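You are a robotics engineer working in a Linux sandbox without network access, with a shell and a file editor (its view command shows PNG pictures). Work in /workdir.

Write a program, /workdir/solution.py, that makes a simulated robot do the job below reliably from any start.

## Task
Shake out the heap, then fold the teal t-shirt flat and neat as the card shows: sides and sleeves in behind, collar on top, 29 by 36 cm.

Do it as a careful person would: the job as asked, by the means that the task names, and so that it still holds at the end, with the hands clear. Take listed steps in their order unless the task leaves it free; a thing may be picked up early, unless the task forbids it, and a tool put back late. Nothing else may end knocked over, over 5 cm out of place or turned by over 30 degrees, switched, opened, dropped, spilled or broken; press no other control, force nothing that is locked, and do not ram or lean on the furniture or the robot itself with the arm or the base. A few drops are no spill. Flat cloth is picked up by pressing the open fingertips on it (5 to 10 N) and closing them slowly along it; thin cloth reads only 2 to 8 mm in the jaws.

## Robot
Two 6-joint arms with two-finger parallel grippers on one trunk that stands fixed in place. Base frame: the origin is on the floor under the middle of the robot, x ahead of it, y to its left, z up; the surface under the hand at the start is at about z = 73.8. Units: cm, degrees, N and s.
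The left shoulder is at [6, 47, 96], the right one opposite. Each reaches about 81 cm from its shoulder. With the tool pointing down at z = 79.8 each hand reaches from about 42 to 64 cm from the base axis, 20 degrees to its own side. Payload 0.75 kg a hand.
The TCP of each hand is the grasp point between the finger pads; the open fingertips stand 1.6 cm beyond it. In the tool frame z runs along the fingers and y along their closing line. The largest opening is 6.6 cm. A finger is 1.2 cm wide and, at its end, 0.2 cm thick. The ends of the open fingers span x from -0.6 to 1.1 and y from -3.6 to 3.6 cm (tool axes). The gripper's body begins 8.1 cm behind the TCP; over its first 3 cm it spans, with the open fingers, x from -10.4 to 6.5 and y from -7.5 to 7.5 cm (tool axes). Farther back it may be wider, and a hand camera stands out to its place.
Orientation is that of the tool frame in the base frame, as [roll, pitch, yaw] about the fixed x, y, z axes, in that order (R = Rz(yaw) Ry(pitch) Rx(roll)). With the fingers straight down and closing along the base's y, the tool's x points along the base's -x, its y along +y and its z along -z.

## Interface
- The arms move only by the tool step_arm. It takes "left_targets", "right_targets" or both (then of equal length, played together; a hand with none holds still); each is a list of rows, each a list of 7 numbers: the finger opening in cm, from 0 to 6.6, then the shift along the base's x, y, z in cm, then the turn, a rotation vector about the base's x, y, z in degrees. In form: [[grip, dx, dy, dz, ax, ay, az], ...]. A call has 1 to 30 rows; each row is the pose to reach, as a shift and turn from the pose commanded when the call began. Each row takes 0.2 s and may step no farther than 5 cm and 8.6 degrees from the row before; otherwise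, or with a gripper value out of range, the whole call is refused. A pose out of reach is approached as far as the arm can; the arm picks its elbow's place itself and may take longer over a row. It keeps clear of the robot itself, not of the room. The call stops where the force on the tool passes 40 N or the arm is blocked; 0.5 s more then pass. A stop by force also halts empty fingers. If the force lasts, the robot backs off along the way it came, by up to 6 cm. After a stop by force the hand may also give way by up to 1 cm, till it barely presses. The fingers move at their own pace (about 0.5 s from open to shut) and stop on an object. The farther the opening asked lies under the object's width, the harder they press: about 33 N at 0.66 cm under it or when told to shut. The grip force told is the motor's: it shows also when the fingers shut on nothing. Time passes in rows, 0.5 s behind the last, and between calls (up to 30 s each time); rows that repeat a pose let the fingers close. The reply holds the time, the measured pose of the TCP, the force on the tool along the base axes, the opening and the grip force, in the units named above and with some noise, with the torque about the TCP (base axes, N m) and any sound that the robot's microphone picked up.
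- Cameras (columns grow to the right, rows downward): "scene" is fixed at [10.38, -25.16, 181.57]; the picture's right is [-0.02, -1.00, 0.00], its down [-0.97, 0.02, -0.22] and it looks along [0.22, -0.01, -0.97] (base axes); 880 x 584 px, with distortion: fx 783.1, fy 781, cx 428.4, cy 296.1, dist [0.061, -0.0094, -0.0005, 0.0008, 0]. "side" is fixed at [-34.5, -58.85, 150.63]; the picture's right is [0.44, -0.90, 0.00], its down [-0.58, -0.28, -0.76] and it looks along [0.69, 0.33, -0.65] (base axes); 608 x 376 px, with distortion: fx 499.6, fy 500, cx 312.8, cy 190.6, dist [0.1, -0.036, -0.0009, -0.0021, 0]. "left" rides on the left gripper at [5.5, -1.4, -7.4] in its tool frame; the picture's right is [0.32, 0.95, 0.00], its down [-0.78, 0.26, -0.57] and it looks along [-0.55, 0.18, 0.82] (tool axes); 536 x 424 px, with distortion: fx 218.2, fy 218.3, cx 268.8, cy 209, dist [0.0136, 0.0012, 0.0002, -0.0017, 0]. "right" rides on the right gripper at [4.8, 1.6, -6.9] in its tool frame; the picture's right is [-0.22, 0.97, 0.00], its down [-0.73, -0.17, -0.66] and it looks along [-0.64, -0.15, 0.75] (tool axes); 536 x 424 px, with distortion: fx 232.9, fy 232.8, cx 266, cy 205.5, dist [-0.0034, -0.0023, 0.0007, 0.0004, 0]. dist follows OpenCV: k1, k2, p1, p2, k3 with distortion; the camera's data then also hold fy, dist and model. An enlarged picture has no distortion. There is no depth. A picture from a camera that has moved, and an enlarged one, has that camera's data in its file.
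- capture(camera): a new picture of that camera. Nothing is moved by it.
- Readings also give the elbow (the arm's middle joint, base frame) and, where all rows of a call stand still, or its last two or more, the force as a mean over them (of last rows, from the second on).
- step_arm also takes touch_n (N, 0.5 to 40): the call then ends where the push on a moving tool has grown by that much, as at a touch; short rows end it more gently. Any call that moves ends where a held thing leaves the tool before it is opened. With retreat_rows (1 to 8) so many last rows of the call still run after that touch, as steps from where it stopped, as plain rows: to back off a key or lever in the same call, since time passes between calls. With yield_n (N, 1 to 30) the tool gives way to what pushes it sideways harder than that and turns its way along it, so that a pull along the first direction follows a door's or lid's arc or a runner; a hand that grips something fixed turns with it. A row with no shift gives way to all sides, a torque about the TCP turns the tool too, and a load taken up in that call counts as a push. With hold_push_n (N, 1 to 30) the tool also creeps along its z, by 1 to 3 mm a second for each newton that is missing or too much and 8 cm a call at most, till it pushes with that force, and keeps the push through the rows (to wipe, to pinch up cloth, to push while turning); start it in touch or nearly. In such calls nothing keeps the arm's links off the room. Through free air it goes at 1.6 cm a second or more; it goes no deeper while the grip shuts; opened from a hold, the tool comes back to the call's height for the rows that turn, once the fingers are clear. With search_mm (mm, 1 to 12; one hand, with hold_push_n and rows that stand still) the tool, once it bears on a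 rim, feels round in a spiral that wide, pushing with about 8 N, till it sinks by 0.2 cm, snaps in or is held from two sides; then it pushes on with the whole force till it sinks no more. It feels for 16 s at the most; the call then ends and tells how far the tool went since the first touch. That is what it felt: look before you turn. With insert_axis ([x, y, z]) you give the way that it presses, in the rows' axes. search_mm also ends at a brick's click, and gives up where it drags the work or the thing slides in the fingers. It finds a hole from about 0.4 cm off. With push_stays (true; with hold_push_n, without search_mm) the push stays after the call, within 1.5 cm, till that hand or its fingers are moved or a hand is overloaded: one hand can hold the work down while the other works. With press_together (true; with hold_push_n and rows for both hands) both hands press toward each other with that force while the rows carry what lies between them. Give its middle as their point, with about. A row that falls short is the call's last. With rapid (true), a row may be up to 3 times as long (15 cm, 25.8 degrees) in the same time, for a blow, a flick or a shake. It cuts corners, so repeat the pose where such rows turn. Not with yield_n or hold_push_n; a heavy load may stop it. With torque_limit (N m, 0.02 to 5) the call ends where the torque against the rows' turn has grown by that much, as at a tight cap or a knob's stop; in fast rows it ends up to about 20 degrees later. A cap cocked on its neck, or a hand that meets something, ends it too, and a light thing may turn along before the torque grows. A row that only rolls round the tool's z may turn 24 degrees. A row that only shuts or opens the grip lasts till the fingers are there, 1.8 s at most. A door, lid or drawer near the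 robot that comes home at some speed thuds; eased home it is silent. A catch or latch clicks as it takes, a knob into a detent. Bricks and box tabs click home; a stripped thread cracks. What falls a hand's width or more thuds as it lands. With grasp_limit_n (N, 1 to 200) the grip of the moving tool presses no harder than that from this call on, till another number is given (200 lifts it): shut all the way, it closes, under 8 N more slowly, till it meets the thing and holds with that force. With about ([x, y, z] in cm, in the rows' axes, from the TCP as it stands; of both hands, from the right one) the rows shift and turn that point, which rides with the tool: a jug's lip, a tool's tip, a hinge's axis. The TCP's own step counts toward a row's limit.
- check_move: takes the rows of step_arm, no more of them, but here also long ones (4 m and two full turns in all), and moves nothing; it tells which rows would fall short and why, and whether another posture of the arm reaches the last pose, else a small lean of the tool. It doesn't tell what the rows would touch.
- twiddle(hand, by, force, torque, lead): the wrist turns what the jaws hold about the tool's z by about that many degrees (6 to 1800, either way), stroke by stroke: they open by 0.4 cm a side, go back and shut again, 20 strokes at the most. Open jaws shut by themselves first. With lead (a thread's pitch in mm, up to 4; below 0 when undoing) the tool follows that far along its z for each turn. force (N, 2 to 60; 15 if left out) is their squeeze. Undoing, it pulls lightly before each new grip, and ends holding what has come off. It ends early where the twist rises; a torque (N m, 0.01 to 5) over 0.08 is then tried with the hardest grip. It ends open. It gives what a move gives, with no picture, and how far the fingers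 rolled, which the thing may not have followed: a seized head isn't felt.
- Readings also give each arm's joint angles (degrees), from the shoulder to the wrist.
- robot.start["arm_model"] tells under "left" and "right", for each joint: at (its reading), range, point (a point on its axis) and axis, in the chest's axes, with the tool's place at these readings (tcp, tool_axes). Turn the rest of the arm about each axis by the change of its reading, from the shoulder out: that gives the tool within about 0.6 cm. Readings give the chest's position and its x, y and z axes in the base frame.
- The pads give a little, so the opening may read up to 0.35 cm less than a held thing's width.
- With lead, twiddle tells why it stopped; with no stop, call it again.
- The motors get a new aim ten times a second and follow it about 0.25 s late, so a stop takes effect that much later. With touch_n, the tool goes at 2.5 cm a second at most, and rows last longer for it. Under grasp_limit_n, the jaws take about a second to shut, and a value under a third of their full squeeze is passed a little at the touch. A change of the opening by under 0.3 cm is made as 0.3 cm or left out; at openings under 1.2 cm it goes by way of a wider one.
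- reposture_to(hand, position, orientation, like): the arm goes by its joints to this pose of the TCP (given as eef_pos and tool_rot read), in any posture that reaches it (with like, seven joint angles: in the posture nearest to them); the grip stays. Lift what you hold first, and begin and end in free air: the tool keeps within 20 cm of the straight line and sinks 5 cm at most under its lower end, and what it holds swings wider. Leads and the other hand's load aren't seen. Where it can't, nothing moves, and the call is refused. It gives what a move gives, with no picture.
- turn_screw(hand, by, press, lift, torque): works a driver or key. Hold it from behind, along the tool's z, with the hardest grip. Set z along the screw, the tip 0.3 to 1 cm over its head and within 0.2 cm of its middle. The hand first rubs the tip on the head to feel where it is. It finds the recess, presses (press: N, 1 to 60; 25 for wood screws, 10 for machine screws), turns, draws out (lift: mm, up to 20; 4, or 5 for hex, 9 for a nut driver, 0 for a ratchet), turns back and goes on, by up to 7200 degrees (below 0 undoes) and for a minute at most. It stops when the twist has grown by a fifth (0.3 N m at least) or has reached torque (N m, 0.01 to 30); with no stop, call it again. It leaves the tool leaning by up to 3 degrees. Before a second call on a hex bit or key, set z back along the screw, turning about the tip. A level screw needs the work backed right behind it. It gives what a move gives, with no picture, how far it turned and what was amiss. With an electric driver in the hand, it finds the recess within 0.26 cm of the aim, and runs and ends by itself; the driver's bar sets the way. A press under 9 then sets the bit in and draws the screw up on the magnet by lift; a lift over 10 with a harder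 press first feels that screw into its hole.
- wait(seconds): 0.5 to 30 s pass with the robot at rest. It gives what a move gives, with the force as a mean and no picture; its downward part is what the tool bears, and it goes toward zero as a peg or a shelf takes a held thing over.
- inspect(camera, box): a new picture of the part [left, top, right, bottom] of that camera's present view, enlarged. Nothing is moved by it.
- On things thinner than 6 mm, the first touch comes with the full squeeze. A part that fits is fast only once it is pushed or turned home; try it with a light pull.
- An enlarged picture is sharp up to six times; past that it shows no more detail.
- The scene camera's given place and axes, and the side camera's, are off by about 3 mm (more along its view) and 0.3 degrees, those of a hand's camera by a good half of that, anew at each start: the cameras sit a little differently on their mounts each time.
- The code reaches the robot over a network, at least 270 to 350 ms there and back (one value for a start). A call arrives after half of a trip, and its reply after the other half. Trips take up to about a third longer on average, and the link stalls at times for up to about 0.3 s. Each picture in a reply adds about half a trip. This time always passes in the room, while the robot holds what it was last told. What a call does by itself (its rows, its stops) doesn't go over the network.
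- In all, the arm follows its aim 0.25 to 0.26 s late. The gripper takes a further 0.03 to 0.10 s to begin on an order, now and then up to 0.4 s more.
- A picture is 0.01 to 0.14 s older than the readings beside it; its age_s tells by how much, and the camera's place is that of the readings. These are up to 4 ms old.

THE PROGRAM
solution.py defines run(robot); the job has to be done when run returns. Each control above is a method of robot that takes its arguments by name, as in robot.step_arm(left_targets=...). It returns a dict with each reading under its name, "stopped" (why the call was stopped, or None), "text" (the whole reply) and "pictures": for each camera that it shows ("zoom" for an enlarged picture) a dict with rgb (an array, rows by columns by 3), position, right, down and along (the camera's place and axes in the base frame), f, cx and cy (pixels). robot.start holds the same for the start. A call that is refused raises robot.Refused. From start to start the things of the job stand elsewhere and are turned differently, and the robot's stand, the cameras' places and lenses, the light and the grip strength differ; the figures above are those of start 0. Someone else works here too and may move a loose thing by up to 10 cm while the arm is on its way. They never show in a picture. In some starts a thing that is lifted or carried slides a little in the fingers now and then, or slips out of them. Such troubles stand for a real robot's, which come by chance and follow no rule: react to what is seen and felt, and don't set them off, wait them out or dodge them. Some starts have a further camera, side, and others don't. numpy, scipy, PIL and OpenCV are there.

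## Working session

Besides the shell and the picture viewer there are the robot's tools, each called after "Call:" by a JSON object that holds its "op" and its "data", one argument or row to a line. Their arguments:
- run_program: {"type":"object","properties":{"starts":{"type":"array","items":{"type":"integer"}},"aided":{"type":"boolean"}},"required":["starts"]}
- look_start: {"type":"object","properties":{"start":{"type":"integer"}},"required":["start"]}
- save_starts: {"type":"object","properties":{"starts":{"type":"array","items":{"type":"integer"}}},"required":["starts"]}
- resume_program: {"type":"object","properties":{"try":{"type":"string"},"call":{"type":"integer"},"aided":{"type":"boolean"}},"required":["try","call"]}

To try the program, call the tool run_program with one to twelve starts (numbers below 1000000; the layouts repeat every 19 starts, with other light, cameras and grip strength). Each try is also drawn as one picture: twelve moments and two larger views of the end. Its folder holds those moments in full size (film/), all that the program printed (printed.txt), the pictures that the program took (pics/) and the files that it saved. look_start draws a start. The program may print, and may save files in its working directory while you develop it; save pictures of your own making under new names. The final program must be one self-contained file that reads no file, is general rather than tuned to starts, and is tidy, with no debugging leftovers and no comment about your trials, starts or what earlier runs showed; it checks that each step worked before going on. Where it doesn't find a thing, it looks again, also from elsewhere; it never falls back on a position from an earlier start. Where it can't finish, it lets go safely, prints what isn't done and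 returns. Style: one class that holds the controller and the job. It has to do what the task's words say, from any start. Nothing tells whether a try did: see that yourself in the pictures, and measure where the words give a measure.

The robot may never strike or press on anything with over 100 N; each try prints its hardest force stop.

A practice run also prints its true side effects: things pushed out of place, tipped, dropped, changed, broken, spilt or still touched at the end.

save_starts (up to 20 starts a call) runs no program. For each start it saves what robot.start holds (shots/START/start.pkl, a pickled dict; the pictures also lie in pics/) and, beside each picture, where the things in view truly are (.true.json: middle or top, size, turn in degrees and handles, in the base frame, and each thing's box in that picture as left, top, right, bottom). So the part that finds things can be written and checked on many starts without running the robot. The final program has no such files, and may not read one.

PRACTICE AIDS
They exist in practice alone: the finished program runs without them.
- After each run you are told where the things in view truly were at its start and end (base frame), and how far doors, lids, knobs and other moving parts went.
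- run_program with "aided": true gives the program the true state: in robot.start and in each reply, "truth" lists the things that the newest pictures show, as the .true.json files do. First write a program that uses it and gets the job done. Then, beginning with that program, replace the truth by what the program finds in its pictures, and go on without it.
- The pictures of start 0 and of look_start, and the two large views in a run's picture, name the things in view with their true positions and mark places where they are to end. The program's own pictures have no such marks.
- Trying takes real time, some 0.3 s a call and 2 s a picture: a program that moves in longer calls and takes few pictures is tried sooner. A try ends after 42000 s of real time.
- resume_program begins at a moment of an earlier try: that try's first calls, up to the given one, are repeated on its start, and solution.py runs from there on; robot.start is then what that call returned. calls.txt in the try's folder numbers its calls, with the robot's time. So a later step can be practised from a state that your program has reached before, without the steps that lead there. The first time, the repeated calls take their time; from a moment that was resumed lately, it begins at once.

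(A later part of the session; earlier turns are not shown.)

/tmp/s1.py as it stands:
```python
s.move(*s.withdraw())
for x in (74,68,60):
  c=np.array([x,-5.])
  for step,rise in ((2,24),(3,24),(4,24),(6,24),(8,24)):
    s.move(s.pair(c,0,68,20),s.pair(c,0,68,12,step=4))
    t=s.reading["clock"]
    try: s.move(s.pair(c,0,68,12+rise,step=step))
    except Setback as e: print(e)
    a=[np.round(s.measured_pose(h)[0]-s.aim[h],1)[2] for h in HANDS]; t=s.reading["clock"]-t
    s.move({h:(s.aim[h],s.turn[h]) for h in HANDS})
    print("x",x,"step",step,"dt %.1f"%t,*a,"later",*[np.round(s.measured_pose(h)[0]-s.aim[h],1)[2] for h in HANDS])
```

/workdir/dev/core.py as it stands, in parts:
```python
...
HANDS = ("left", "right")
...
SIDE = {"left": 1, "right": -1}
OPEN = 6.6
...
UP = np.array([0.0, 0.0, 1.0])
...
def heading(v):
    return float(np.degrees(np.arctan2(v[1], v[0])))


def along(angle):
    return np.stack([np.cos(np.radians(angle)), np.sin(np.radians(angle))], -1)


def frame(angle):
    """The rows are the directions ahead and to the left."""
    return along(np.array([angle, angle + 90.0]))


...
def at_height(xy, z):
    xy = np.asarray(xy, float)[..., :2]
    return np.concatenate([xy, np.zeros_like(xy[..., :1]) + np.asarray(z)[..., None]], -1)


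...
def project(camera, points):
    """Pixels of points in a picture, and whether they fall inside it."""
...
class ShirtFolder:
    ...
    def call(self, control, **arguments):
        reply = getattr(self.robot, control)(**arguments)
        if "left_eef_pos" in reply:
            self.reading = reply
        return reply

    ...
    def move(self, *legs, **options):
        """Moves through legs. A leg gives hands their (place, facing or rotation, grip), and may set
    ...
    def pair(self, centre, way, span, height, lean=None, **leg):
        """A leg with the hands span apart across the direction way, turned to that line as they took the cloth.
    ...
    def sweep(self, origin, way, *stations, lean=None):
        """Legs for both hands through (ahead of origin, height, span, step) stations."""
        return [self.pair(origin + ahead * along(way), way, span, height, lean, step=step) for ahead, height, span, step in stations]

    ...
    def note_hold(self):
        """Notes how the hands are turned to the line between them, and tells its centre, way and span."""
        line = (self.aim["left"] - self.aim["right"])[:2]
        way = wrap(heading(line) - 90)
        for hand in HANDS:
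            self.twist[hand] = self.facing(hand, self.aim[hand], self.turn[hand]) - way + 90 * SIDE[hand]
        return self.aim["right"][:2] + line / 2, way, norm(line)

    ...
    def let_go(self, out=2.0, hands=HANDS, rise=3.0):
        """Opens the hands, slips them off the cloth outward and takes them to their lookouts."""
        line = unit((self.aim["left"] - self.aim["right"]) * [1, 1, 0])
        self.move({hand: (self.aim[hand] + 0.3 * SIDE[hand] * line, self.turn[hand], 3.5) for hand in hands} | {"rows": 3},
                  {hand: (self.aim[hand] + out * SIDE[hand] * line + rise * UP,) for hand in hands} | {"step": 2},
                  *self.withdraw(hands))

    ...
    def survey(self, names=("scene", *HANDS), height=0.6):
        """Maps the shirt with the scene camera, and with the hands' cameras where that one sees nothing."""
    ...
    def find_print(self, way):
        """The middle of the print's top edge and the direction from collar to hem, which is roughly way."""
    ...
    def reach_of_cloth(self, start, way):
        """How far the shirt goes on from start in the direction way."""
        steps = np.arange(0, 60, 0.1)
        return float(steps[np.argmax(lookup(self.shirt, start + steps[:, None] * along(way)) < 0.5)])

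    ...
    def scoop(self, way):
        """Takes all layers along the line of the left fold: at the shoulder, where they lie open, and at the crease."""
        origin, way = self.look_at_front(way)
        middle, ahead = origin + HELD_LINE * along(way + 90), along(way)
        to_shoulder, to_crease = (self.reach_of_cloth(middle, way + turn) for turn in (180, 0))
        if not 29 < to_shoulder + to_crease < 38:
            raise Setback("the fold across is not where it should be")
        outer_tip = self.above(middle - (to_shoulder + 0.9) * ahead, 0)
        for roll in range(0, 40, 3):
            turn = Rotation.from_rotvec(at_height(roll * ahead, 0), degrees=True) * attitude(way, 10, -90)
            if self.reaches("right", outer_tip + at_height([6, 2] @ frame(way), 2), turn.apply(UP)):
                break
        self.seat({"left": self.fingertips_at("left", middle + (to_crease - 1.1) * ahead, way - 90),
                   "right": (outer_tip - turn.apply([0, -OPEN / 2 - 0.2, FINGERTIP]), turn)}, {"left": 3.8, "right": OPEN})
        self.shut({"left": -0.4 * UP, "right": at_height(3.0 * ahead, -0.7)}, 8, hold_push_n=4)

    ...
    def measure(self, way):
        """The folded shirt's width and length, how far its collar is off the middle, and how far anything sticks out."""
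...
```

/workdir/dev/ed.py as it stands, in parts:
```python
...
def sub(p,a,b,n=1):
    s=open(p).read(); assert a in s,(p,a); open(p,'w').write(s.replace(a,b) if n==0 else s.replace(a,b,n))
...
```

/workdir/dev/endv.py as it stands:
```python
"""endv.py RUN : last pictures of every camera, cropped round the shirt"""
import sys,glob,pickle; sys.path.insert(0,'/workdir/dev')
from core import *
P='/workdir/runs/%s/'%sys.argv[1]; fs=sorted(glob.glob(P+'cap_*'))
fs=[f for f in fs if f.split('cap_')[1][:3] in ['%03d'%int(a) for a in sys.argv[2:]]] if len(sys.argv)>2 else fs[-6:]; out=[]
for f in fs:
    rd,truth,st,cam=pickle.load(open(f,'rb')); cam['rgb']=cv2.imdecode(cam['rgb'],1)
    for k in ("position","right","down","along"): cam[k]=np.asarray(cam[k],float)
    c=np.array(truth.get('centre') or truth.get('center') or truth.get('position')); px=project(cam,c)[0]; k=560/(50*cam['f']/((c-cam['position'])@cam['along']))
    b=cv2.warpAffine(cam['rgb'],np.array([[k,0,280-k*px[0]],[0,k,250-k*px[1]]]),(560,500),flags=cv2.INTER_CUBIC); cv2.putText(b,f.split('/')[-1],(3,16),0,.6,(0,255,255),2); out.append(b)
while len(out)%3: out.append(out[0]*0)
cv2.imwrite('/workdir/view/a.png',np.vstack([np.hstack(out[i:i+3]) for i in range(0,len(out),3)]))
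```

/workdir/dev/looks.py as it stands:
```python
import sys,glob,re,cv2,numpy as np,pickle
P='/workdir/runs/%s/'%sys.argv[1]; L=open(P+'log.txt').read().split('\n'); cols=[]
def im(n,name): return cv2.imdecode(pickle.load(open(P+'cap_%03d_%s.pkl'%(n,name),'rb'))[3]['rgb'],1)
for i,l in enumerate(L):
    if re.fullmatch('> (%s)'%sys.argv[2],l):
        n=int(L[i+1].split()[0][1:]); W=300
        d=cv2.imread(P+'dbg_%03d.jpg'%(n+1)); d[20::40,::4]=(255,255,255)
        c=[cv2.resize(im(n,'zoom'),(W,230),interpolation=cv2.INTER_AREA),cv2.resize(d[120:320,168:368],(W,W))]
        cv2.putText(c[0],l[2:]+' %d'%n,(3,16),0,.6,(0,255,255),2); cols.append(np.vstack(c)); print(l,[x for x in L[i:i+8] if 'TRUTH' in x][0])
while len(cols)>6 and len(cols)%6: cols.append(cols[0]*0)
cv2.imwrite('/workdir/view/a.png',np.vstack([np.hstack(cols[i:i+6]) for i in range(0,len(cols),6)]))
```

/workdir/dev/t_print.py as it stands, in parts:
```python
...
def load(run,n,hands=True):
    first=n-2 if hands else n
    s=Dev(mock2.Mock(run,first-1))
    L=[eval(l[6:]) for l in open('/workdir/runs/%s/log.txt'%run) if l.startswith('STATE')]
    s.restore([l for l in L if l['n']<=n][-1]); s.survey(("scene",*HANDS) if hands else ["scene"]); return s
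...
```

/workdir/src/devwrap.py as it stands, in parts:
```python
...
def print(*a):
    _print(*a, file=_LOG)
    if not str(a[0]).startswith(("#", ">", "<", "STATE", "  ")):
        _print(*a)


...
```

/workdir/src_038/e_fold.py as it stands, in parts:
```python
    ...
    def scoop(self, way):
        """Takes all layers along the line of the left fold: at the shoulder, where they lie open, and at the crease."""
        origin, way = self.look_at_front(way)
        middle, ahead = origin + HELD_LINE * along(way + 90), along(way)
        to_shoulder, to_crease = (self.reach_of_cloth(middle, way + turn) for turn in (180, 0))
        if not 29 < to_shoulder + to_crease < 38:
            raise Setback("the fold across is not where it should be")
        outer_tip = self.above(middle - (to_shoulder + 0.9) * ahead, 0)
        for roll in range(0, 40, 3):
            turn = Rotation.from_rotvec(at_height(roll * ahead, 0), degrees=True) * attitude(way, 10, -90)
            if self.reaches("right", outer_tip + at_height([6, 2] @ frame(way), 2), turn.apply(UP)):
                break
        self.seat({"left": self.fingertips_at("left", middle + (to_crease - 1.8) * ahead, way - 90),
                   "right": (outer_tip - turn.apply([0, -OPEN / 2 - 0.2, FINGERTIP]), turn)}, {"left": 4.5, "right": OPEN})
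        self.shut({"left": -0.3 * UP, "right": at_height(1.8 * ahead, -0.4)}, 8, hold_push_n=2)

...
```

```bash
cd /workdir; cat src/d_unfold.py; cat dev/s_full.py; cat build.py
```

```text
    # ---------------------------------------------------------------- shaking out

    def find_shirt(self):
        for _ in range(3):
            self.survey()
            if self.shirt.sum() > 100 * MAP_SCALE ** 2:
                return
        raise Setback("the shirt was not found")

    def take_heap(self):
        """Takes the shirt by its thickest part, and tells with which hand."""
        self.find_shirt()
        depth = ndimage.distance_transform_edt(self.shirt) / MAP_SCALE
        worth = {hand: np.minimum(depth, 2 * self.access[hand]) for hand in HANDS}
        hand = max(HANDS, key=lambda hand: worth[hand].max() - SIDE[hand])
        xy = GRID[np.unravel_index(worth[hand].argmax(), MAP_SHAPE)]
        self.seat({hand: self.fingertips_at(hand, xy, self.azimuth(hand, xy))}, {hand: 5.0}, 5.0)
        self.shut({hand: -0.3 * UP}, 6)
        self.check_hold([hand])
        return hand

    def dangle(self, hand):
        """Shakes the shirt from one hand, high up, and tells how far down it hangs."""
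        other = OTHER[hand]
        free = GRID[(self.on_table > 6.5) & (self.access[other] > 4) & (GRID[..., 0] > 34)
                    & (norm(GRID - self.shoulder[other][:2]) < TABLE_REACH - 8.5)]
        xy = free[norm(free - self.shoulder[hand][:2]).argmin()]
        top = self.above(xy, 86)
        while not len(self.tilts(hand, top)):
            top = top - UP
        facing, toward = self.azimuth(hand, xy), self.azimuth(other, xy)
        watch = self.above(self.shoulder[other][:2] + 27 * along(toward), 38), attitude(toward, 55), OPEN
        self.move({hand: (at_height(self.aim[hand], max(self.aim[hand][2], self.table + 14)),), "step": 5})
        self.check_hold([hand])
        self.move({other: (self.aim[other] + UP, None, OPEN), "rows": 2},
                  {other: (at_height(self.aim[other], self.table + 45),)}, {other: watch, "step": 10},
                  {hand: (self.above(xy, 45), facing)}, {hand: (top,), "step": 10},
                  *[{hand: (top - dip * UP,), "step": 13} for dip in (12, 0, 12, 0)], {"rows": 3})
        self.check_hold([hand])
        camera = self.picture(other)
        aside, drop = np.meshgrid(np.arange(-20, 20, 0.5), np.arange(20, 100, 0.5))
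        pixels, seen = project(camera, at_height(xy + aside[..., None] * along(toward + 90), top[2] - drop))
        cloth = largest(seen & (sample(camera["teal"], pixels) > 0.5))
        if not cloth.any():
            raise Setback("no shirt hangs from the hand")
        return float(drop[cloth].max())

    def take_lowest(self, hand, length):
        """Trails the dangling shirt's lowest tip onto the table and pinches it with the other hand."""
        other, start = OTHER[hand], self.aim[hand][:2]
        height = min(length + 3, self.aim[hand][2] - self.table)
        self.move({hand: (self.above(start, height),)},
                  {hand: (self.above(start + [29, 0], max(min(length, height) - 28, 10)),), other: self.lookout(other), "step": 6})
        self.check_hold([hand])
        self.survey(["scene"])
        if self.find_tip(other) is None:
            self.look_closely(other, start)
        tip = self.find_tip(other)
        if tip is None or norm(tip - self.aim[hand][:2]) < 16:
            raise Setback("the shirt's tip was not found")
        self.pinch({other: (self.inside(tip), 0.0)})

    def hold_far_ends(self):
        """Passes the shirt from hand to hand by its lowest tip, till the hands hold two far ends of it.
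        Tells a span at which it is not yet taut."""
        hand = self.take_heap()
        for turn in range(4):
            length = self.dangle(hand)
            self.take_lowest(hand, length)
            hand = OTHER[hand]
            if length > 68 and turn:
                break
        return 0.84 * (min(length, 78) - 2)

    def hang_out(self, span, height):
        """Lifts the shirt between both hands, draws it taut from that span on and shakes it. Tells the taut span."""
        self.note_hold()
        self.move({hand: (at_height(self.aim[hand], max(self.aim[hand][2], self.table + 18)),) for hand in HANDS} | {"step": 4.5})
        self.check_hold()
        centre = np.array([54.0, -4.0])
        self.move(self.pair(centre, 0, min(0.93 * span, 52), height - 8), self.pair(centre, 0, span, height, step=4))
        while span < 78 and self.tension() < 3.5:
            self.check_hold()
            span *= 1.085
            self.move(self.pair(centre, 0, span, height, step=4))
        self.move(*[self.pair(centre, 0, span, height + rise, step=11) for rise in (4, -6, 4, -6, 2)])
        self.check_hold()
        return span

    def spread(self, span, length):
        """Lays the shirt down from two held points, flat at its lower end.
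        Tells the direction of the lay and where the held points were left."""
        def cost(place):
            return (sum(shortfall(lookup(self.access[hand], place(0, SIDE[hand] * 23)), 3) for hand in HANDS)
                    + sum(shortfall(lookup(self.off_card, place(ahead, -25)), 5, 0.6) for ahead in (8, 16, 24)))

        edge, way = self.best_place((35, -6, 0), cost)
        span = self.hang_out(span, length + 6)
        ends = {}
        for hand in HANDS:
            free = GRID[self.access[hand] > 5]
            ends[hand] = free[norm(free - edge - [37, SIDE[hand] * 0.44 * span] @ frame(way)).argmin()]
        self.move(*self.drape(edge - 6 * along(way), way, span, length, length - 33),
                  *({hand: (self.above(ends[hand] + ahead * along(way), height),) for hand in HANDS} | {"step": 3}
                    for ahead, height in ((2, 9), (0, 2.8))))
        self.check_hold()
        self.let_go(1.0)
        self.find_shirt()
        return way, ends

    def hold_hem(self, span, length=SLEEVES_TO_HEM):
        """Spreads the held shirt, and takes it anew by a free tip, till each hand can take a corner of the hem."""
        for _ in range(4):
            way, ends = self.spread(span, length)
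            low = min(end @ along(way) for end in ends.values()) - 12
            left, right, tip = (self.corner(lambda places: pull * places @ along(way + aside) + shortfall(-places @ along(way), -low, 0.02))
                                for pull, aside in ((0.025, -40), (0.025, 40), (0.01, 0)))
            if self.is_hem(left, right):
                return self.pinch_both({"left": self.inside(left), "right": self.inside(right)})
            if tip @ along(way) > low + 1:
                break
            hand, other = sorted(HANDS, key=lambda hand: norm(ends[hand] - tip))
            self.pinch_both({hand: self.rim_spot(hand, tip), other: self.rim_spot(other, ends[other], 1.5)})
            span, length = 0.84 * SLEEVE_SPAN, SLEEVES_TO_HEM
        raise Setback("the hem's corners did not come free")

    def change_hands(self):
        """Turns the shirt round: puts the held points down where both hands reach them, and takes each with the other hand."""
        centre, way, span = self.note_hold()
        self.move({hand: (at_height(self.aim[hand], max(self.aim[hand][2], self.table + 18)),) for hand in HANDS} | {"step": 4.5},
                  *(self.pair(np.array(xy), way, span, height, step=step) for *xy, way, span, height, step in (
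                      (52, -6, 10, 42, 60, 8), (45, -19, 65, 40, 62, 8), (44, -22, 78, 38, 42, 8), (43, -22, 82, 36, 21, 6),
                      (42, -6, 90, 29, 7, 4), (41.5, -1, 92, 26, 2.8, 2))))
        self.check_hold()
        spots = {OTHER[hand]: self.aim[hand][:2] for hand in HANDS}
        self.let_go(0.5)
        self.find_shirt()
        self.pinch_both({hand: self.rim_spot(hand, xy + [0, 2], 1.2) for hand, xy in spots.items()})

    def find_fold_line(self, way):
        """If the shirt lies open and front up: where each hand takes it for the fold across, as (xy, facing)."""
        found = self.find_print(way)
        if not found or abs(found[1] - way) > 12:
            return None
        way = (way + found[1]) / 2
        middle = found[0] + PRINT_TO_CREASE * along(way)
        sides = {hand: self.reach_of_cloth(middle, way + 90 * SIDE[hand]) for hand in HANDS}
        if not -4.5 < sum(sides.values()) - HEM_WIDTH < 8 or abs(sides["left"] - sides["right"]) > 6:
            return None
        return {hand: (middle + (min(sides[hand], 25) - 2.0) * along(way + 90 * SIDE[hand]), way - 90 * SIDE[hand]) for hand in HANDS}

    def lay_open(self):
        """Lays the shirt down from its hem till it lies open, front up and collar near. Tells where to take it next."""
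        def cost(place):
            return (sum(shortfall(lookup(self.access[hand], place(33, SIDE[hand] * 22)), 4, 2)
                        + shortfall(lookup(self.access[hand], place(47, SIDE[hand] * 23)), -3, 0.5) for hand in HANDS)
                    + shortfall(lookup(self.on_table, place(26, 24)), 3) + shortfall(lookup(self.on_table, place(4, 16)), 0, 0.3)
                    + sum(shortfall(lookup(self.off_card, place(*spot)), 3) for spot in ((8, -23), (16, -30), (24, -30)))
                    + sum(shortfall(place(-2, aside)[..., 0], 23, 3) for aside in (-10, 10)))

        collar, way = self.best_place((26, -10, 8), cost)
        chest = collar + np.mgrid[18:28, -6:7].reshape(2, -1).T @ frame(way)
        for _ in range(4):
            span = self.hang_out(HEM_WIDTH - 7.5, SHIRT_LENGTH + 3)
            self.move(*self.drape(collar - 3.5 * along(way), way, span, SHIRT_LENGTH, 27.5), *self.sweep(collar, way, (49, 22, span, 4)))
            self.check_hold()
            self.survey(["scene"])
            if self.shows_print() or lookup(self.known, chest).mean() < 0.9:
                self.move(*self.sweep(collar, way, (50, 13, span - 2, 4)))
                self.let_go()
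                self.find_shirt()
                spots, front_up = self.find_fold_line(way), self.shows_print()
                if spots:
                    return spots
                tips = {hand: self.corner(lambda places: 0.03 * places @ along(way - 55 * SIDE[hand])) for hand in HANDS}
                self.pinch_both({hand: self.rim_spot(hand, tips[hand]) for hand in HANDS})
                self.hold_hem(self.note_hold()[2], SLEEVES_TO_HEM + 4)
                if front_up:
                    continue
            else:
                self.move(self.pair(collar + 22 * along(way), way, span, 58))
            self.change_hands()
        raise Setback("the shirt did not come to lie open")
def stereo(s, origin, way):
    for aside in (-18, -4):
        s.move({"right": (s.above(origin + [aside, 11] @ frame(way), 34), way - 90)}, {"rows": 2})
        s.call("capture", camera="right"); s.call("inspect", camera="right", box=[60, 0, 536, 230])
    return round(s.truth["top_z"] - s.table, 1)
def pats(s, way):
    origin, way = s.find_print(way)
    print("> stereo", origin.round(2).tolist(), way)
    tops = [stereo(s, origin, way)]
    for spots in (((-11, 0),), ((-18, 8), (-17, 0), (-18, -8))):
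        for spot in spots:
            p, R = s.fingertips_at("right", origin + spot @ frame(way), way - 90)
            s.move({"right": (p + 9 * UP, R, OPEN), "step": 7}, {"right": (p + 0.8 * UP, R), "step": 3}, {"rows": 2}, {"right": (p + 9 * UP, R), "step": 4})
        s.call("capture", camera="scene"); tops.append(round(s.truth["top_z"] - s.table, 1))
    print("> stereo", origin.round(2).tolist(), way)
    s.move({"right": (s.aim["right"] + 15 * UP,)})
    stereo(s, origin, way)
    print("PATS", tops)
s.find_room()
while True:
    try:
        s.put_down(); s.hold_hem(); s.scoop(s.fold_across(s.lay_open())); way = s.fold_sides(); m = s.measure(way)
        print("END", np.round(m, 1), round(s.truth["top_z"] - s.table, 1), round(s.reading["clock"]))
        pats(s, way)
        break
    except Setback as e:
        import traceback
        print("SET", round(s.reading["clock"]), str(e)[:70], [f.name for f in traceback.extract_tb(e.__traceback__) if f.name not in ("f", "move", "play", "check_hold")][1:])
        s.survey(["scene"])
        if s.reading["clock"] > 130:
            s.put_down()
            break
"""build.py final | build.py dev [SCRIPT [RUN CALL]]"""
import sys, glob, re, os
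core=''.join(open(f).read() for f in sorted(glob.glob('/workdir/src/?_*.py')))
open('/workdir/dev/core.py','w').write(core)
if sys.argv[1]=='dev':
    script=sys.argv[2] if len(sys.argv)>2 else 's.work()'
    if os.path.exists(script): script=open(script).read()
    st=None
    if len(sys.argv)>3:
        L=[eval(l[6:]) for l in open('/workdir/runs/%s/log.txt'%sys.argv[3]) if l.startswith('STATE')]
        n=int(sys.argv[4]); st=([l for l in L if l['n']<=n] or L[:1])[-1]; st['n']=n
    core+=open('/workdir/src/devwrap.py').read()+'\n\nRESUME = %r\nSCRIPT = %r\n'%(st,script)
if sys.argv[1]!='core': open('/workdir/solution.py','w').write(core)
```

Call:
{"op": "resume_program", "data": {
  "try": "035_start8",
  "call": 98,
  "aided": true
}}

```text
start 8: the program ran to its end; ended at 275 s after 29 calls; force stops 0; side effects: none; picture: runs/041_start8/film.png
truly, at the start (base frame, cm): teal t-shirt middle [36.6, -7.2, 77.5], its own corners (two of the hem, then the upper outer ends) [[29.8, -0.7, 73.5], [38.7, -6.8, 73.2], [21.9, -9.5, 74.2], [36.6, 1.9, 73.2]], the middle of its top edge [41.4, -17.6, 73.5], 12% lying open; folding card middle [32.0, -56.7, 82.9], turned -118.0 degrees
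truly, at the end (base frame, cm): teal t-shirt middle [45.3, -10.0, 74.5], its own corners (two of the hem, then the upper outer ends) [[52.3, -27.8, 73.2], [41.1, -25.3, 73.5], [48.0, -11.3, 74.6], [40.0, -15.6, 73.2]], the middle of its top edge [44.8, -25.7, 73.8], 26% lying open; folding card middle [32.0, -56.7, 82.9], turned -118.0 degrees
END [29.2 33.   1.9  1. ] 5.7
```

```bash
cd /workdir; python3 dev/looks.py 041_start8 hang; cp view/a.png view/b.png; python3 dev/endv.py 041_start8; cat runs/041_start8/printed.txt | tail -30; cat src/devwrap.py
```

```text
> hang    TRUTH [[44.2, -28.5, 98.9], [42.6, -25.6, 119.1], [38.6, -11.3, 108.5], [45.3, -16.8, 86.3]] neck [45.1, -25.7, 123.3] open 0.11 top 132.4
> hang    TRUTH [[44.0, -30.0, 99.1], [42.3, -25.5, 120.5], [37.0, -14.2, 109.4], [45.7, -18.6, 85.6]] neck [46.1, -25.5, 122.8] open 0.11 top 132.1
> hang    TRUTH [[52.2, -27.8, 73.2], [40.9, -25.2, 73.9], [47.8, -11.3, 74.6], [40.0, -15.6, 73.2]] neck [44.5, -25.5, 74.2] open 0.25 top 79.0
END [29.2 33.   1.9  1. ] 5.7


import time as _time, pickle as _pickle


_LOG = open("log.txt", "w", buffering=1)
_print = print


def print(*a):
    _print(*a, file=_LOG)
    if not str(a[0]).startswith(("#", ">", "<", "STATE", "  ")):
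        _print(*a)


def to_px(xy):
    return tuple(int(round(v)) for v in ((MAP_CORNER - np.asarray(xy)[:2]) * MAP_SCALE)[::-1])


class Dev(ShirtFolder):
    KEEP = ("table", "touches", "grey", "camera_skew", "edges", "card", "twist")

    def __init__(s, robot):
        s.n, s.t0, s.truth, s.robot, s.im = 0, _time.time(), None, robot, None
        s.note(robot.start)
        if "left_eef_pos" not in robot.start:
            robot.start.update(robot.wait(seconds=0.5)); s.n += 1
        super().__init__(robot)

    def restore(s, st):
        s.n += st.pop("n")
        s.__dict__.update(st); s.card = np.array(s.card); s.edges = np.array(s.edges); s.camera_skew = {h: np.array(v) for h, v in s.camera_skew.items()}
        s.map_table()
        for h in HANDS:
            w = s.reading[h + "_gripper_width"]; s.grip[h] = 0 if w < 1.3 else min(OPEN, w)

    def state(s):
        plain = lambda v: {k: plain(x) for k, x in v.items()} if isinstance(v, dict) else None if v is None else np.round(v, 3).tolist()
        print("STATE", {"n": s.n, **{k: plain(getattr(s, k)) for k in s.KEEP}})

    def note(s, r):
        for t in r.get("truth") or []:
            if "shirt" in t["name"]:
                s.truth = t

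    def call(s, name, **k):
        t = _time.time()
        r = super().call(name, **k)
        s.n += 1
        s.note(r)
        msg = "#%d %s %.0f/%.0f" % (s.n, k.get("camera", name), _time.time() - t, _time.time() - s.t0)
        if "left_eef_pos" in r:
            msg += " t=%.1f" % r["clock"]
            for h in HANDS:
                if h + "_targets" in k:
                    f = lambda v: " ".join("%.1f" % x for x in v)
                    msg += " | %s [%s] e[%s] F[%s] w%.2f g%.0f" % (h[0], f(r[h + "_eef_pos"]), f(r[h + "_eef_pos"] - s.aim[h] - k[h + "_targets"][-1][1:4]), f(r[h + "_force"]), r[h + "_gripper_width"], r[h + "_grip_force"])
        if name in ("capture", "inspect"):
            key = k["camera"] if name == "capture" else "zoom"
            _pickle.dump(({k: v for k, v in s.reading.items() if k not in ("pictures", "text")}, s.truth, {k: getattr(s, k) for k in s.KEEP},
                          {**r["pictures"][key], "rgb": cv2.imencode(".jpg", r["pictures"][key]["rgb"][..., ::-1], [1, 96, cv2.IMWRITE_JPEG_SAMPLING_FACTOR, cv2.IMWRITE_JPEG_SAMPLING_FACTOR_444])[1]}),
                         open("cap_%03d_%s.pkl" % (s.n, key), "wb"))
        extra = [l for l in r["text"].split("\n") if not l.startswith(("left_", "right_", "chest", "clock", "taken", "stops so far", "left joints", "right joints"))]
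        print(msg, *(["!!"] + extra if any(extra) else []))
        return r

    def survey(s, *a, **k):
        super().survey(*a, **k)
        s.im = s.colours[..., ::-1].copy(); s.imname = "dbg_%03d.jpg" % s.n
        for m, c in ((s.shirt, (0, 255, 255)), (s.on_table > 0, (0, 0, 255)), (s.off_card < 0, (0, 0, 255))):
            cv2.drawContours(s.im, cv2.findContours(m.astype(np.uint8), cv2.RETR_LIST, cv2.CHAIN_APPROX_NONE)[0], -1, c, 1)
        if s.truth:
            print("   TRUTH", s.truth["own_corners"], "neck", s.truth["neck"], "open", s.truth["lies_open"], "top", s.truth["top_z"])
            for name, p in zip("HhSsN", s.truth["own_corners"] + [s.truth["neck"]]):
                cv2.circle(s.im, to_px(p), 2, (255, 0, 255), -1); cv2.putText(s.im, name, to_px(p), 0, 0.5, (255, 0, 255), 1)
        cv2.imwrite(s.imname, s.im)
        s.state()

    def mark(s, pts, colour=(0, 0, 255), closed=None):
        if s.im is None:
            return
        if closed is None:
            for p in pts:
                cv2.circle(s.im, to_px(p), 5, colour, 1)
        else:
            cv2.polylines(s.im, [np.array([to_px(p) for p in pts])], closed, colour, 1)
        cv2.imwrite(s.imname, s.im)

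    def corner(s, cost):
        out = super().corner(cost); s.mark([out], (255, 255, 255)); print("< corner", out.round(1).tolist())
        return out

    def seat(s, poses, *a, **k):
        s.mark([p + FINGERTIP * R.apply(UP) for p, R in poses.values()])
        return super().seat(poses, *a, **k)

    def shut(s, shifts, rows, **k):
        return super().shut(shifts, rows, **k)


def _trace(name):
    def f(s, *a, **k):
        short = lambda v: np.round(v, 2).tolist() if isinstance(v, (np.ndarray, float)) and np.size(v) < 9 else [short(x) for x in v] if isinstance(v, (tuple, list)) else {k: short(x) for k, x in v.items()} if isinstance(v, dict) and len(v) < 9 else v if isinstance(v, (str, int, bool, np.bool_, type(None))) else "."
        if name not in QUIET:
            print(">", name, *short(a))
        out = getattr(ShirtFolder, name)(s, *a, **k)
        if out is not None:
            print("<", name, short(out))
        return out
    setattr(Dev, name, f)


QUIET = ("tension", "best_place", "offset_seen", "reach_of_cloth", "note_hold", "find_print", "is_hem", "find_tip")
for _n in [n for n in vars(ShirtFolder) if n not in vars(Dev) and not n.startswith("_") and n not in "shows_print posture rows_needed measured_pose adopt_pose azimuth facing reaches tilts track move play above lookout withdraw pair fingertips_at shut holds check_hold span picture view align find_edge find_card map_table find_shirt let_go sweep drape look_at_front rim_spot inside pinch_both reach_of_cloth".split()]:
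    _trace(_n)


def run(robot):
    s = Dev(robot)
    if RESUME:
        s.restore(RESUME)
    try:
        exec(SCRIPT, {**globals(), "s": s})
    except Exception as e:
        import traceback
        print("  ", traceback.format_exc())
        print("EXC", repr(e)[:200], [f.name for f in traceback.extract_tb(e.__traceback__) if f.name != "f"][2:])
```

View /workdir/view/b.png

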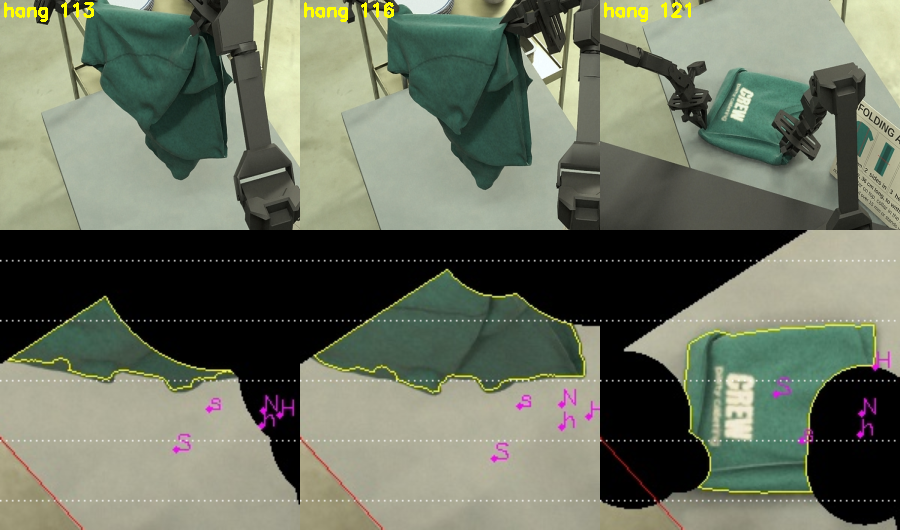

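View /workdir/view/a.png

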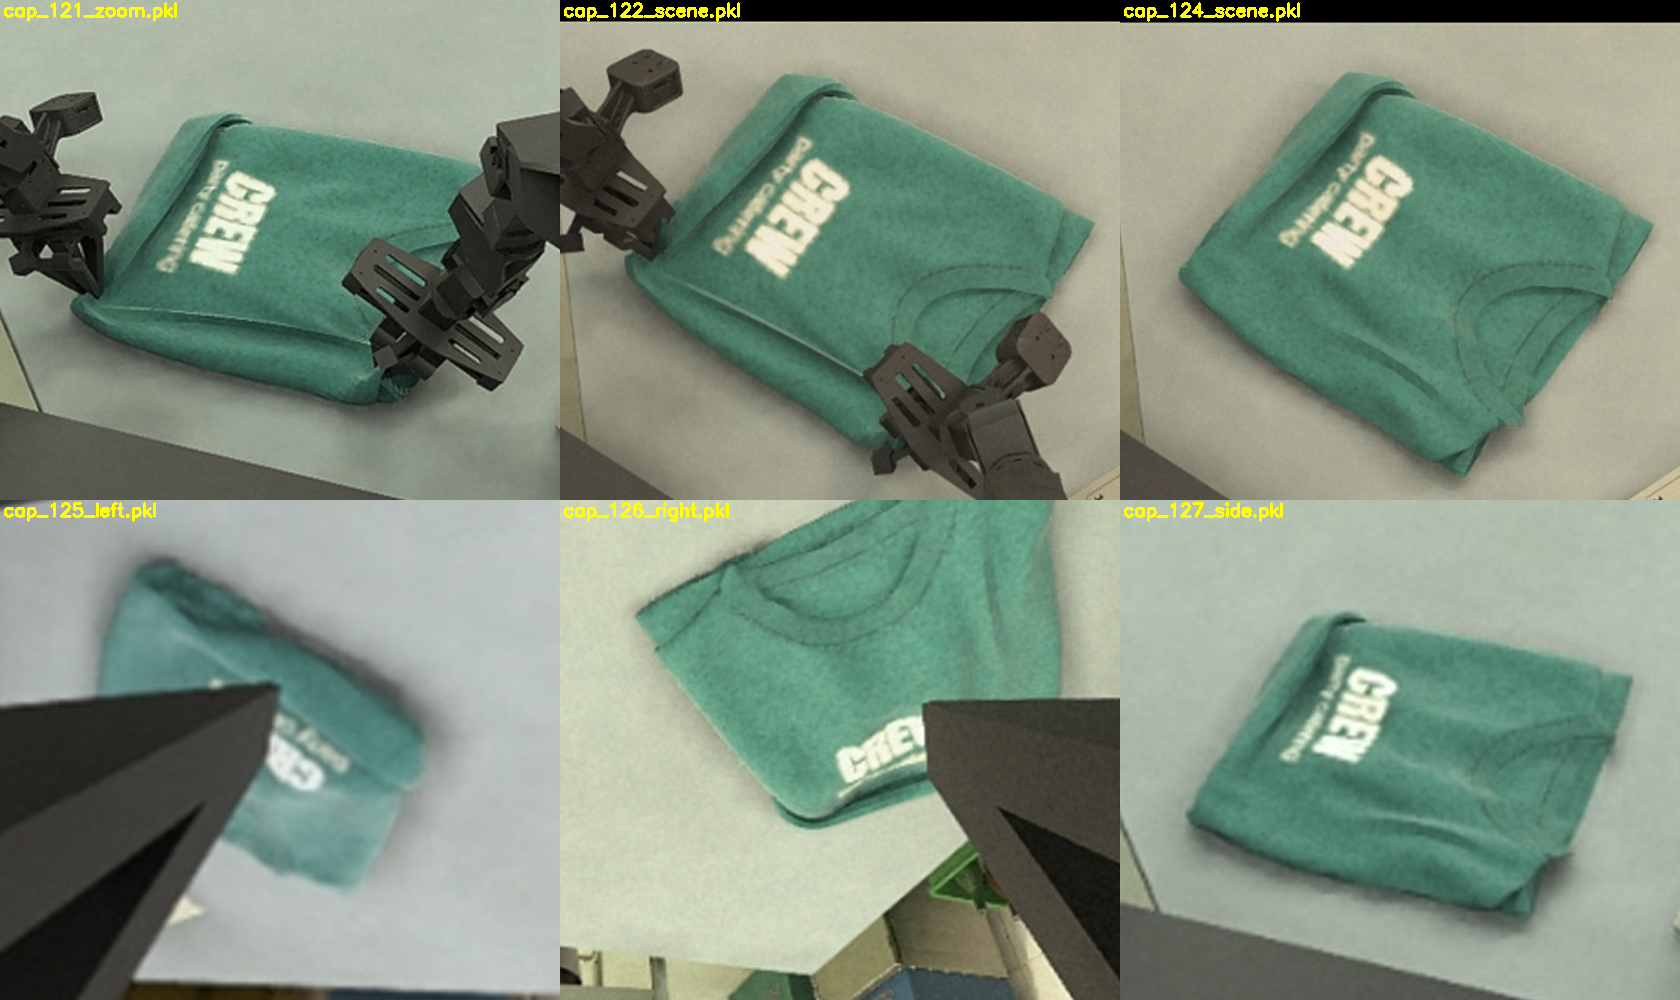

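```bash
cd /workdir; cat dev/s_look.py; cat dev/looks.py; cat dev/mock2.py; cat dev/parcel.py; cat dev/ed.py; grep -n "^#" runs/041_start8/log.txt | cut -c1-230
```

```text
def look(s, c, h):
    cam = s.sidecam
    px = project(cam, s.above(c, h))[0]
    s.call("inspect", camera="side", box=[int(max(px[0] - 130, 0)), int(max(px[1] - 100, 0)), int(min(px[0] + 130, cam["rgb"].shape[1])), int(min(px[1] + 100, cam["rgb"].shape[0]))])
    s.survey(["scene"], 1.5)
def stereo(s, way):
    origin, way = s.find_print(way)
    print("> stereo", origin.round(2).tolist(), way)
    for aside in (-14, 0):
        s.move({"right": (s.above(origin + [aside, 13] @ frame(way), 42), way - 90)}, {"rows": 2})
        s.call("capture", camera="right")
s.sidecam = s.picture("side")
import sys,glob,re,cv2,numpy as np,pickle
P='/workdir/runs/%s/'%sys.argv[1]; L=open(P+'log.txt').read().split('\n'); cols=[]
def im(n,name): return cv2.imdecode(pickle.load(open(P+'cap_%03d_%s.pkl'%(n,name),'rb'))[3]['rgb'],1)
for i,l in enumerate(L):
    if re.fullmatch('> (%s)'%sys.argv[2],l):
        n=int(L[i+1].split()[0][1:]); W=300
        d=cv2.imread(P+'dbg_%03d.jpg'%(n+1)); d[20::40,::4]=(255,255,255)
        c=[cv2.resize(im(n,'zoom'),(W,230),interpolation=cv2.INTER_AREA),cv2.resize(d[120:320,168:368],(W,W))]
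        cv2.putText(c[0],l[2:]+' %d'%n,(3,16),0,.6,(0,255,255),2); cols.append(np.vstack(c)); print(l,[x for x in L[i:i+8] if 'TRUTH' in x][0])
while len(cols)>6 and len(cols)%6: cols.append(cols[0]*0)
cv2.imwrite('/workdir/view/a.png',np.vstack([np.hstack(cols[i:i+6]) for i in range(0,len(cols),6)]))
"""kinematic dry run: mock2.py START | mock2.py RUN CALL (pictures replayed from that run, from that call on)"""
import sys, json, glob, re, pickle, os, runpy, numpy as np, cv2
sys.path.insert(0,'/workdir/dev')
import lib
from scipy.spatial.transform import Rotation as Rot
def cap(f):
    rd,truth,st,cam=pickle.load(open(f,'rb')); cam['rgb']=cv2.imdecode(cam['rgb'],1)[...,::-1].copy(); return rd,truth,st,cam
class Mock:
    class Refused(Exception): pass
    def __init__(s,run,call=0):
        s.st=pickle.load(open('/workdir/shots/%d/start.pkl'%(int(run.split('start')[-1])%38),'rb')); s.pics=s.st['pictures']
        s.caps=[f for f in sorted(glob.glob('/workdir/runs/%s/cap_*.pkl'%run)) if int(f.split('cap_')[1][:3])>int(call)]
        if s.caps and int(call): s.st.update(cap(s.caps[0])[0])
        s.start=s.st; s.b=lib.Base(s)
    def step_arm(s,rapid=False,**k):
        s.st=dict(s.st,text=''); f=3 if rapid else 1
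        for h in('left','right'):
            rows=k.get(h+'_targets')
            if not rows: continue
            assert len(rows)<=30
            p0=np.array(s.st[h+'_eef_pos']); R0=Rot.from_euler('xyz',s.st[h+'_tool_rot'],degrees=True); pp,Rp=p0,R0
            for i,r in enumerate(rows):
                assert 0<=r[0]<=6.6
                p=p0+r[1:4]; R=Rot.from_rotvec(r[4:],degrees=True)*R0
                assert np.linalg.norm(p-pp)<=5*f and np.degrees((R*Rp.inv()).magnitude())<=8.6*f,(h,i,r)
                q=s.b.joints(h,p,R)
                if q is None or q[1]>70 or q[1]<-104 or not 8<q[4]<126 or abs(q[5])>175 or abs(q[3])>120: print('   MOCK short',h,i,p.round(1),None if q is None else q.round())
                pp,Rp=p,R
            if 'hold_push_n' in k: p[2]=75.65
            s.st[h+'_eef_pos']=[round(float(v),2) for v in p]; s.st[h+'_tool_rot']=list(R.as_euler('xyz',degrees=True)); s.st[h+'_gripper_width']=max(r[0],.3); n=len(rows)
            q=s.b.joints(h,p,R)
            if q is not None: u=np.radians(q[1]+11.3); s.st[h+'_elbow']=list(s.b.shoulder[h]+30.6*np.array([*(np.sin(u)*lib.along(q[0])),np.cos(u)]))
        sp=np.linalg.norm(np.array(s.st['left_eef_pos'])-s.st['right_eef_pos']); s.st['right_force']=[0,10*(sp>80),0]
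        s.st['clock']+=.2*n+.85
        return s.st
    def wait(s,seconds): return s.st
    def inspect(s,camera,box): return dict(text='',stopped=None,pictures={'zoom':s.pics[camera]})
    def capture(s,camera):
        truth=None
        for i,f in enumerate(s.caps):
            if f.endswith(camera+'.pkl'): _,truth,_,s.pics[camera]=cap(f); s.caps=s.caps[i+1:]; break
        return dict(text='',stopped=None,pictures={camera:s.pics[camera]},truth=[truth] if truth else None)
if __name__=='__main__':
    os.system('rm -rf /tmp/mock'); os.makedirs('/tmp/mock',exist_ok=True); os.chdir('/tmp/mock')
    runpy.run_path('/workdir/solution.py')['run'](Mock(*sys.argv[1:]))
"""parcel.py RUNNO...: rectified parcels with 29x36 box"""
import sys,pickle,glob,re; sys.path.insert(0,'/workdir/dev')
from core import *
def cap(f):
    rd,truth,st,cam=pickle.load(open(f,'rb')); cam['rgb']=cv2.imdecode(cam['rgb'],1)
    for k in ("position","right","down","along"): cam[k]=np.asarray(cam[k],float)
    return st,cam,truth
def top(f,o,w,h,b):
    st,cam,tr=cap(f); g=o+np.moveaxis(np.mgrid[-24:21:.125,-b:b:.125],0,-1)@frame(w)
    return cv2.remap(cam['rgb'],project(cam,at_height(g,st['table']+h))[0].astype(np.float32),None,cv2.INTER_CUBIC)
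out=[]
for P in [p for r in sys.argv[1:] for p in sorted(glob.glob('/workdir/runs/%s*/'%r),key=lambda p:int(p.split('start')[-1][:-1]))]:
    F={}; stage=None
    for l in open(P+'log.txt'):
        m=re.match(r'#(\d+) scene',l)
        if m: n=int(m[1])
        if l.startswith('> ') and l.split()[1] in('scoop','measure','fold_across','lay_open','fold_sides','take_heap'): stage=l.split()[1]
        if l.startswith('< find_print'): F[stage]=(P+'cap_%03d_scene.pkl'%n,*eval(l[13:]))
        if l.startswith('END') and 'scoop' in F:
            a,b=top(*F['scoop'],.8,30),top(*F['measure'],2.3,21); cv2.rectangle(b,(52,32),(284,320),(0,0,255),1)
            v=np.hstack([a,b]); cv2.putText(v,P.split('/')[-2]+' '+l.strip()[:44],(3,16),0,.55,(0,0,0),3); cv2.putText(v,P.split('/')[-2]+' '+l.strip()[:44],(3,16),0,.55,(0,255,255),1); out.append(v)
while len(out)%2: out.append(out[0]*0)
cv2.imwrite('/workdir/view/a.png',np.vstack([np.hstack(out[i:i+2]) for i in range(0,len(out),2)]))
A,B,C,D,F,Z,W=('/workdir/src/'+n for n in ('a_head.py','b_motion.py','c_vision.py','d_unfold.py','e_fold.py','z_tail.py','devwrap.py'))
def sub(p,a,b,n=1):
    s=open(p).read(); assert a in s,(p,a); open(p,'w').write(s.replace(a,b) if n==0 else s.replace(a,b,n))
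def cut(p,start,end,new):
    s=open(p).read(); a=s.index(start); b=s.index(end,a+1) if end else len(s); open(p,'w').write(s[:a]+new+s[b:])
1:#99 side 1/1
3:#100 scene 1/2
4:#101 left 1/3
5:#102 right 1/4
9:#103 step_arm 2/6 t=235.2 | l [59.0 6.9 79.5] e[-1.1 -0.5 0.9] F[-1.0 0.4 0.8] w3.80 g0 | r [33.9 -5.1 79.9] e[-0.2 0.3 0.4] F[0.4 0.3 1.1] w6.60 g0
10:#104 left 1/7
12:#105 right 1/7
14:#106 step_arm 3/10 t=237.8 | l [58.1 7.0 76.4] e[-1.0 -0.2 0.8] F[-1.3 0.4 0.8] w3.80 g0 | r [34.4 -6.0 76.9] e[-0.4 0.3 0.4] F[0.1 1.0 0.4] w6.60 g0
15:#107 step_arm 19/29 t=240.2 | l [59.7 6.5 75.1] e[0.6 -0.7 -1.3] F[-3.8 2.8 2.6] w3.80 g0 | r [34.7 -6.5 74.9] e[-0.0 -0.1 -2.0] F[-5.6 -6.9 12.0] w6.60 g0
16:#108 step_arm 22/51 t=242.7 | l [59.6 6.6 75.0] e[0.5 -0.6 -0.1] F[-3.2 2.2 5.0] w3.80 g0 | r [34.7 -6.5 74.9] e[-0.0 -0.1 -0.0] F[-0.7 -2.0 6.7] w6.60 g0
17:#109 step_arm 37/88 t=246.1 | l [59.5 6.3 74.9] e[-0.1 -0.3 0.1] F[-0.3 0.2 6.2] w0.35 g33 | r [37.5 -4.7 74.5] e[0.1 0.5 0.0] F[-1.4 -0.9 5.3] w0.55 g33
18:#110 step_arm 15/103 t=247.6 | l [59.0 6.8 77.3] e[-0.5 0.5 -2.6] F[4.1 -3.6 -2.4] w0.35 g33 | r [37.4 -5.4 77.9] e[-0.1 -0.7 -1.6] F[0.6 1.7 -1.4] w0.53 g32
20:#111 step_arm 26/129 t=250.4 | l [60.2 5.8 104.9] e[-0.4 -1.1 -3.2] F[-2.1 -2.0 -0.9] w0.35 g33 | r [37.5 -5.2 106.3] e[1.1 0.1 -1.8] F[2.9 1.3 -2.3] w0.53 g33
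21:#112 step_arm 24/154 t=253.1 | l [44.4 4.0 129.3] e[0.5 0.0 -0.8] F[-2.3 2.6 -4.1] w0.30 g33 | r [42.5 -22.9 130.0] e[0.5 0.2 -0.1] F[-2.0 -2.0 -4.6] w0.50 g33
23:#113 side 3/156 !! 2.07 times; it has an f, cx and cy of its own
24:#114 scene 4/160
33:#115 step_arm 27/188 t=257.1 | l [44.6 3.9 127.9] e[0.6 -0.8 -2.2] F[1.7 -4.1 0.3] w0.30 g33 | r [42.3 -23.2 129.8] e[0.3 0.6 -0.3] F[-3.7 2.8 -4.2] w0.50 g33
35:#116 side 3/191 !! 2.07 times; it has an f, cx and cy of its own
36:#117 scene 4/195
56:#118 step_arm 46/241 t=263.3 | l [60.0 2.9 100.0] e[-0.9 -0.7 -1.1] F[-3.4 -0.7 -1.1] w0.30 g33 | r [58.3 -23.8 100.5] e[-0.6 1.2 -0.6] F[-3.4 1.9 -0.8] w0.50 g33
65:#119 step_arm 36/276 t=266.8 | l [36.1 4.6 76.1] e[0.2 -0.2 -0.0] F[2.4 -6.6 4.1] w0.30 g33 | r [34.2 -22.2 76.7] e[0.2 0.6 0.6] F[1.3 5.5 1.5] w0.50 g33
66:#120 scene 5/281
71:#121 side 7/288 !! 1.89 times; it has an f, cx and cy of its own
72:#122 scene 7/295
75:#123 step_arm 28/324 t=272.5 | l [48.4 44.6 116.7] e[0.4 0.7 -0.4] F[-3.5 -0.5 -2.3] w6.60 g0 | r [48.5 -52.1 117.0] e[0.5 -0.1 -0.1] F[-3.3 0.5 -2.5] w6.60 g0
77:#124 scene 1/325
78:#125 left 1/326
79:#126 right 1/327
85:#127 side 1/328
```

```bash
cd /workdir; cat > dev/s_lay.py <<'EOF'
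def lay(s, edge, way, span, twist=0, drop=0, drag=0, low=0):
    def leg(ahead, height, span, step, tw=1.0, dr=1.0, aside=0.0):
        s.twist["left"] = base + twist * tw
        leg = s.pair(edge + [ahead, aside] @ frame(way), way, span, height, step=step)
        for h in HANDS:
            leg[h] = leg[h][0] - SIDE[h] * drop * dr / 2 * UP, leg[h][1]
        return leg
    base = s.twist["left"]; F = 24
    s.move(leg(4, 35, span, 7), *[leg(-9, h, span, 7, aside=drag) for h in (55, 51, 57)], {"rows": 2})
    s.move(leg(-9, 51, span, 4, aside=drag), leg(3, 45.5, span, 4, aside=drag), leg(16, 37, span, 4, aside=drag),
           *([leg(19, 34, span, 3, dr=0.5)] if drag or drop else []), leg(50 - F, F + 3, span, 3, dr=0),
           leg(11.5, 14, span, 3.5, 0.7, 0), leg(0, 3, span - 1, 2.5, 0, 0))
    print("> lay", twist, drop, drag); s.survey(["scene"], 1.5)
    o, w = s.find_print(way + 90)
    print("LAY", twist, drop, drag, [round(s.reach_of_cloth(o + a * along(way), w), 1) for a in (-4, 0, 4, 8, 12)])
EOF
cat dev/s_lay.py > dev/s1.py; cat >> dev/s1.py <<'EOF'
s.scoop(22.0)
centre, way, rest = s.note_hold(); span = rest + 2.5
s.move(*s.sweep(centre, way, (0, 8, rest + 1, 3)))
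s.twist["left"] += 55
s.move(*s.sweep(centre, way, (0, 20, span, 4), (0, 35, span, 6)))
s.twist["left"] -= 55
edge, way = np.array([35.0, -9.0]), -4.0
for k in (dict(twist=55), dict(), dict(drop=5), dict(drag=6), dict(twist=55, drop=5), dict(twist=-50), dict(twist=55)):
    lay(s, edge, way, span, **k)
s.let_go(6.0, rise=1.0)
print("END", np.round(s.measure(way + 90), 1), round(s.truth["top_z"] - s.table, 1))
s.call("capture", camera="side")
EOF
cat > dev/lays.py <<'EOF'
"""lays.py RUNNO [cols]: rectified pictures after each lay"""
import sys,pickle,glob,re; sys.path.insert(0,'/workdir/dev')
from core import *
def cap(f):
    rd,truth,st,cam=pickle.load(open(f,'rb')); cam['rgb']=cv2.imdecode(cam['rgb'],1)
    for k in ("position","right","down","along"): cam[k]=np.asarray(cam[k],float)
    return rd,st,cam
out=[]; C=int(sys.argv[2]) if len(sys.argv)>2 else 4
for P in sorted(glob.glob('/workdir/runs/%s*/'%sys.argv[1]),key=lambda p:int(p.split('start')[-1][:-1])):
    tag=None
    for l in open(P+'log.txt'):
        if l.startswith(('> lay ','> measure')): tag=l[2:22].strip()
        if l.startswith('> lay_sides'): tag='lay'
        m=re.match(r'#(\d+) scene',l)
        if m and tag:
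            rd,st,cam=cap(P+'cap_%03d_scene.pkl'%int(m[1]))
            if not tag.startswith('meas'): a,b=np.array(rd['left_eef_pos'][:2]),np.array(rd['right_eef_pos'][:2])
            g=(a+b)/2+np.moveaxis(np.mgrid[33:-10:-.125,22:-25:-.125],0,-1)@frame(heading(a-b)-90)
            v=cv2.remap(cam['rgb'],project(cam,at_height(g,st['table']+2))[0].astype(np.float32),None,cv2.INTER_CUBIC)
            for c,t in(((0,0,0),3),((0,255,255),1)): cv2.putText(v,'s'+P.split('start')[-1][:-1]+' #'+m[1]+' '+tag,(3,16),0,.55,c,t)
            out.append(v); tag=None
while len(out)%C: out.append(out[0]*0)
cv2.imwrite('/workdir/view/a.png',np.vstack([np.hstack(out[i:i+C]) for i in range(0,len(out),C)]))
EOF
python3 - <<'EOF'
import sys; sys.path.insert(0,'/workdir/dev')
from ed import *
sub(F,'middle + (to_crease - 1.1) * ahead','middle + (to_crease - 1.7) * ahead'); sub(F,'{"left": 3.8, "right": OPEN}','{"left": 4.5, "right": OPEN}')
EOF
python3 build.py dev dev/s1.py 035_start8 98; python3 dev/mock2.py 041_start8 98 2>&1 | tail -20
```

```text
EXC TypeError('cannot unpack non-iterable NoneType object') ['lay']
```

```bash
cd /workdir; sed -i 's/o, w = s.find_print(way + 90)/o, w = s.find_print(way + 90) or (edge, way)/' dev/s1.py dev/s_lay.py; python3 build.py dev dev/s1.py 035_start8 98; python3 dev/mock2.py 041_start8 98 2>&1 | tail -20
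```

```text
LAY 55 0 0 [0.0, 0.0, 0.0, 0.0, 0.0]
LAY 0 0 0 [0.0, 0.0, 0.0, 0.0, 0.0]
LAY 0 5 0 [6.2, 7.5, 9.7, 11.5, 3.8]
LAY 0 0 6 [6.2, 7.5, 9.7, 11.5, 3.6]
LAY 55 5 0 [6.3, 7.8, 10.6, 11.4, 0.2]
LAY -50 0 0 [6.3, 7.8, 10.6, 11.4, 0.2]
LAY 55 0 0 [6.3, 7.8, 10.6, 11.4, 0.2]
END [29.2 33.   1.9  1. ] 5.7
```

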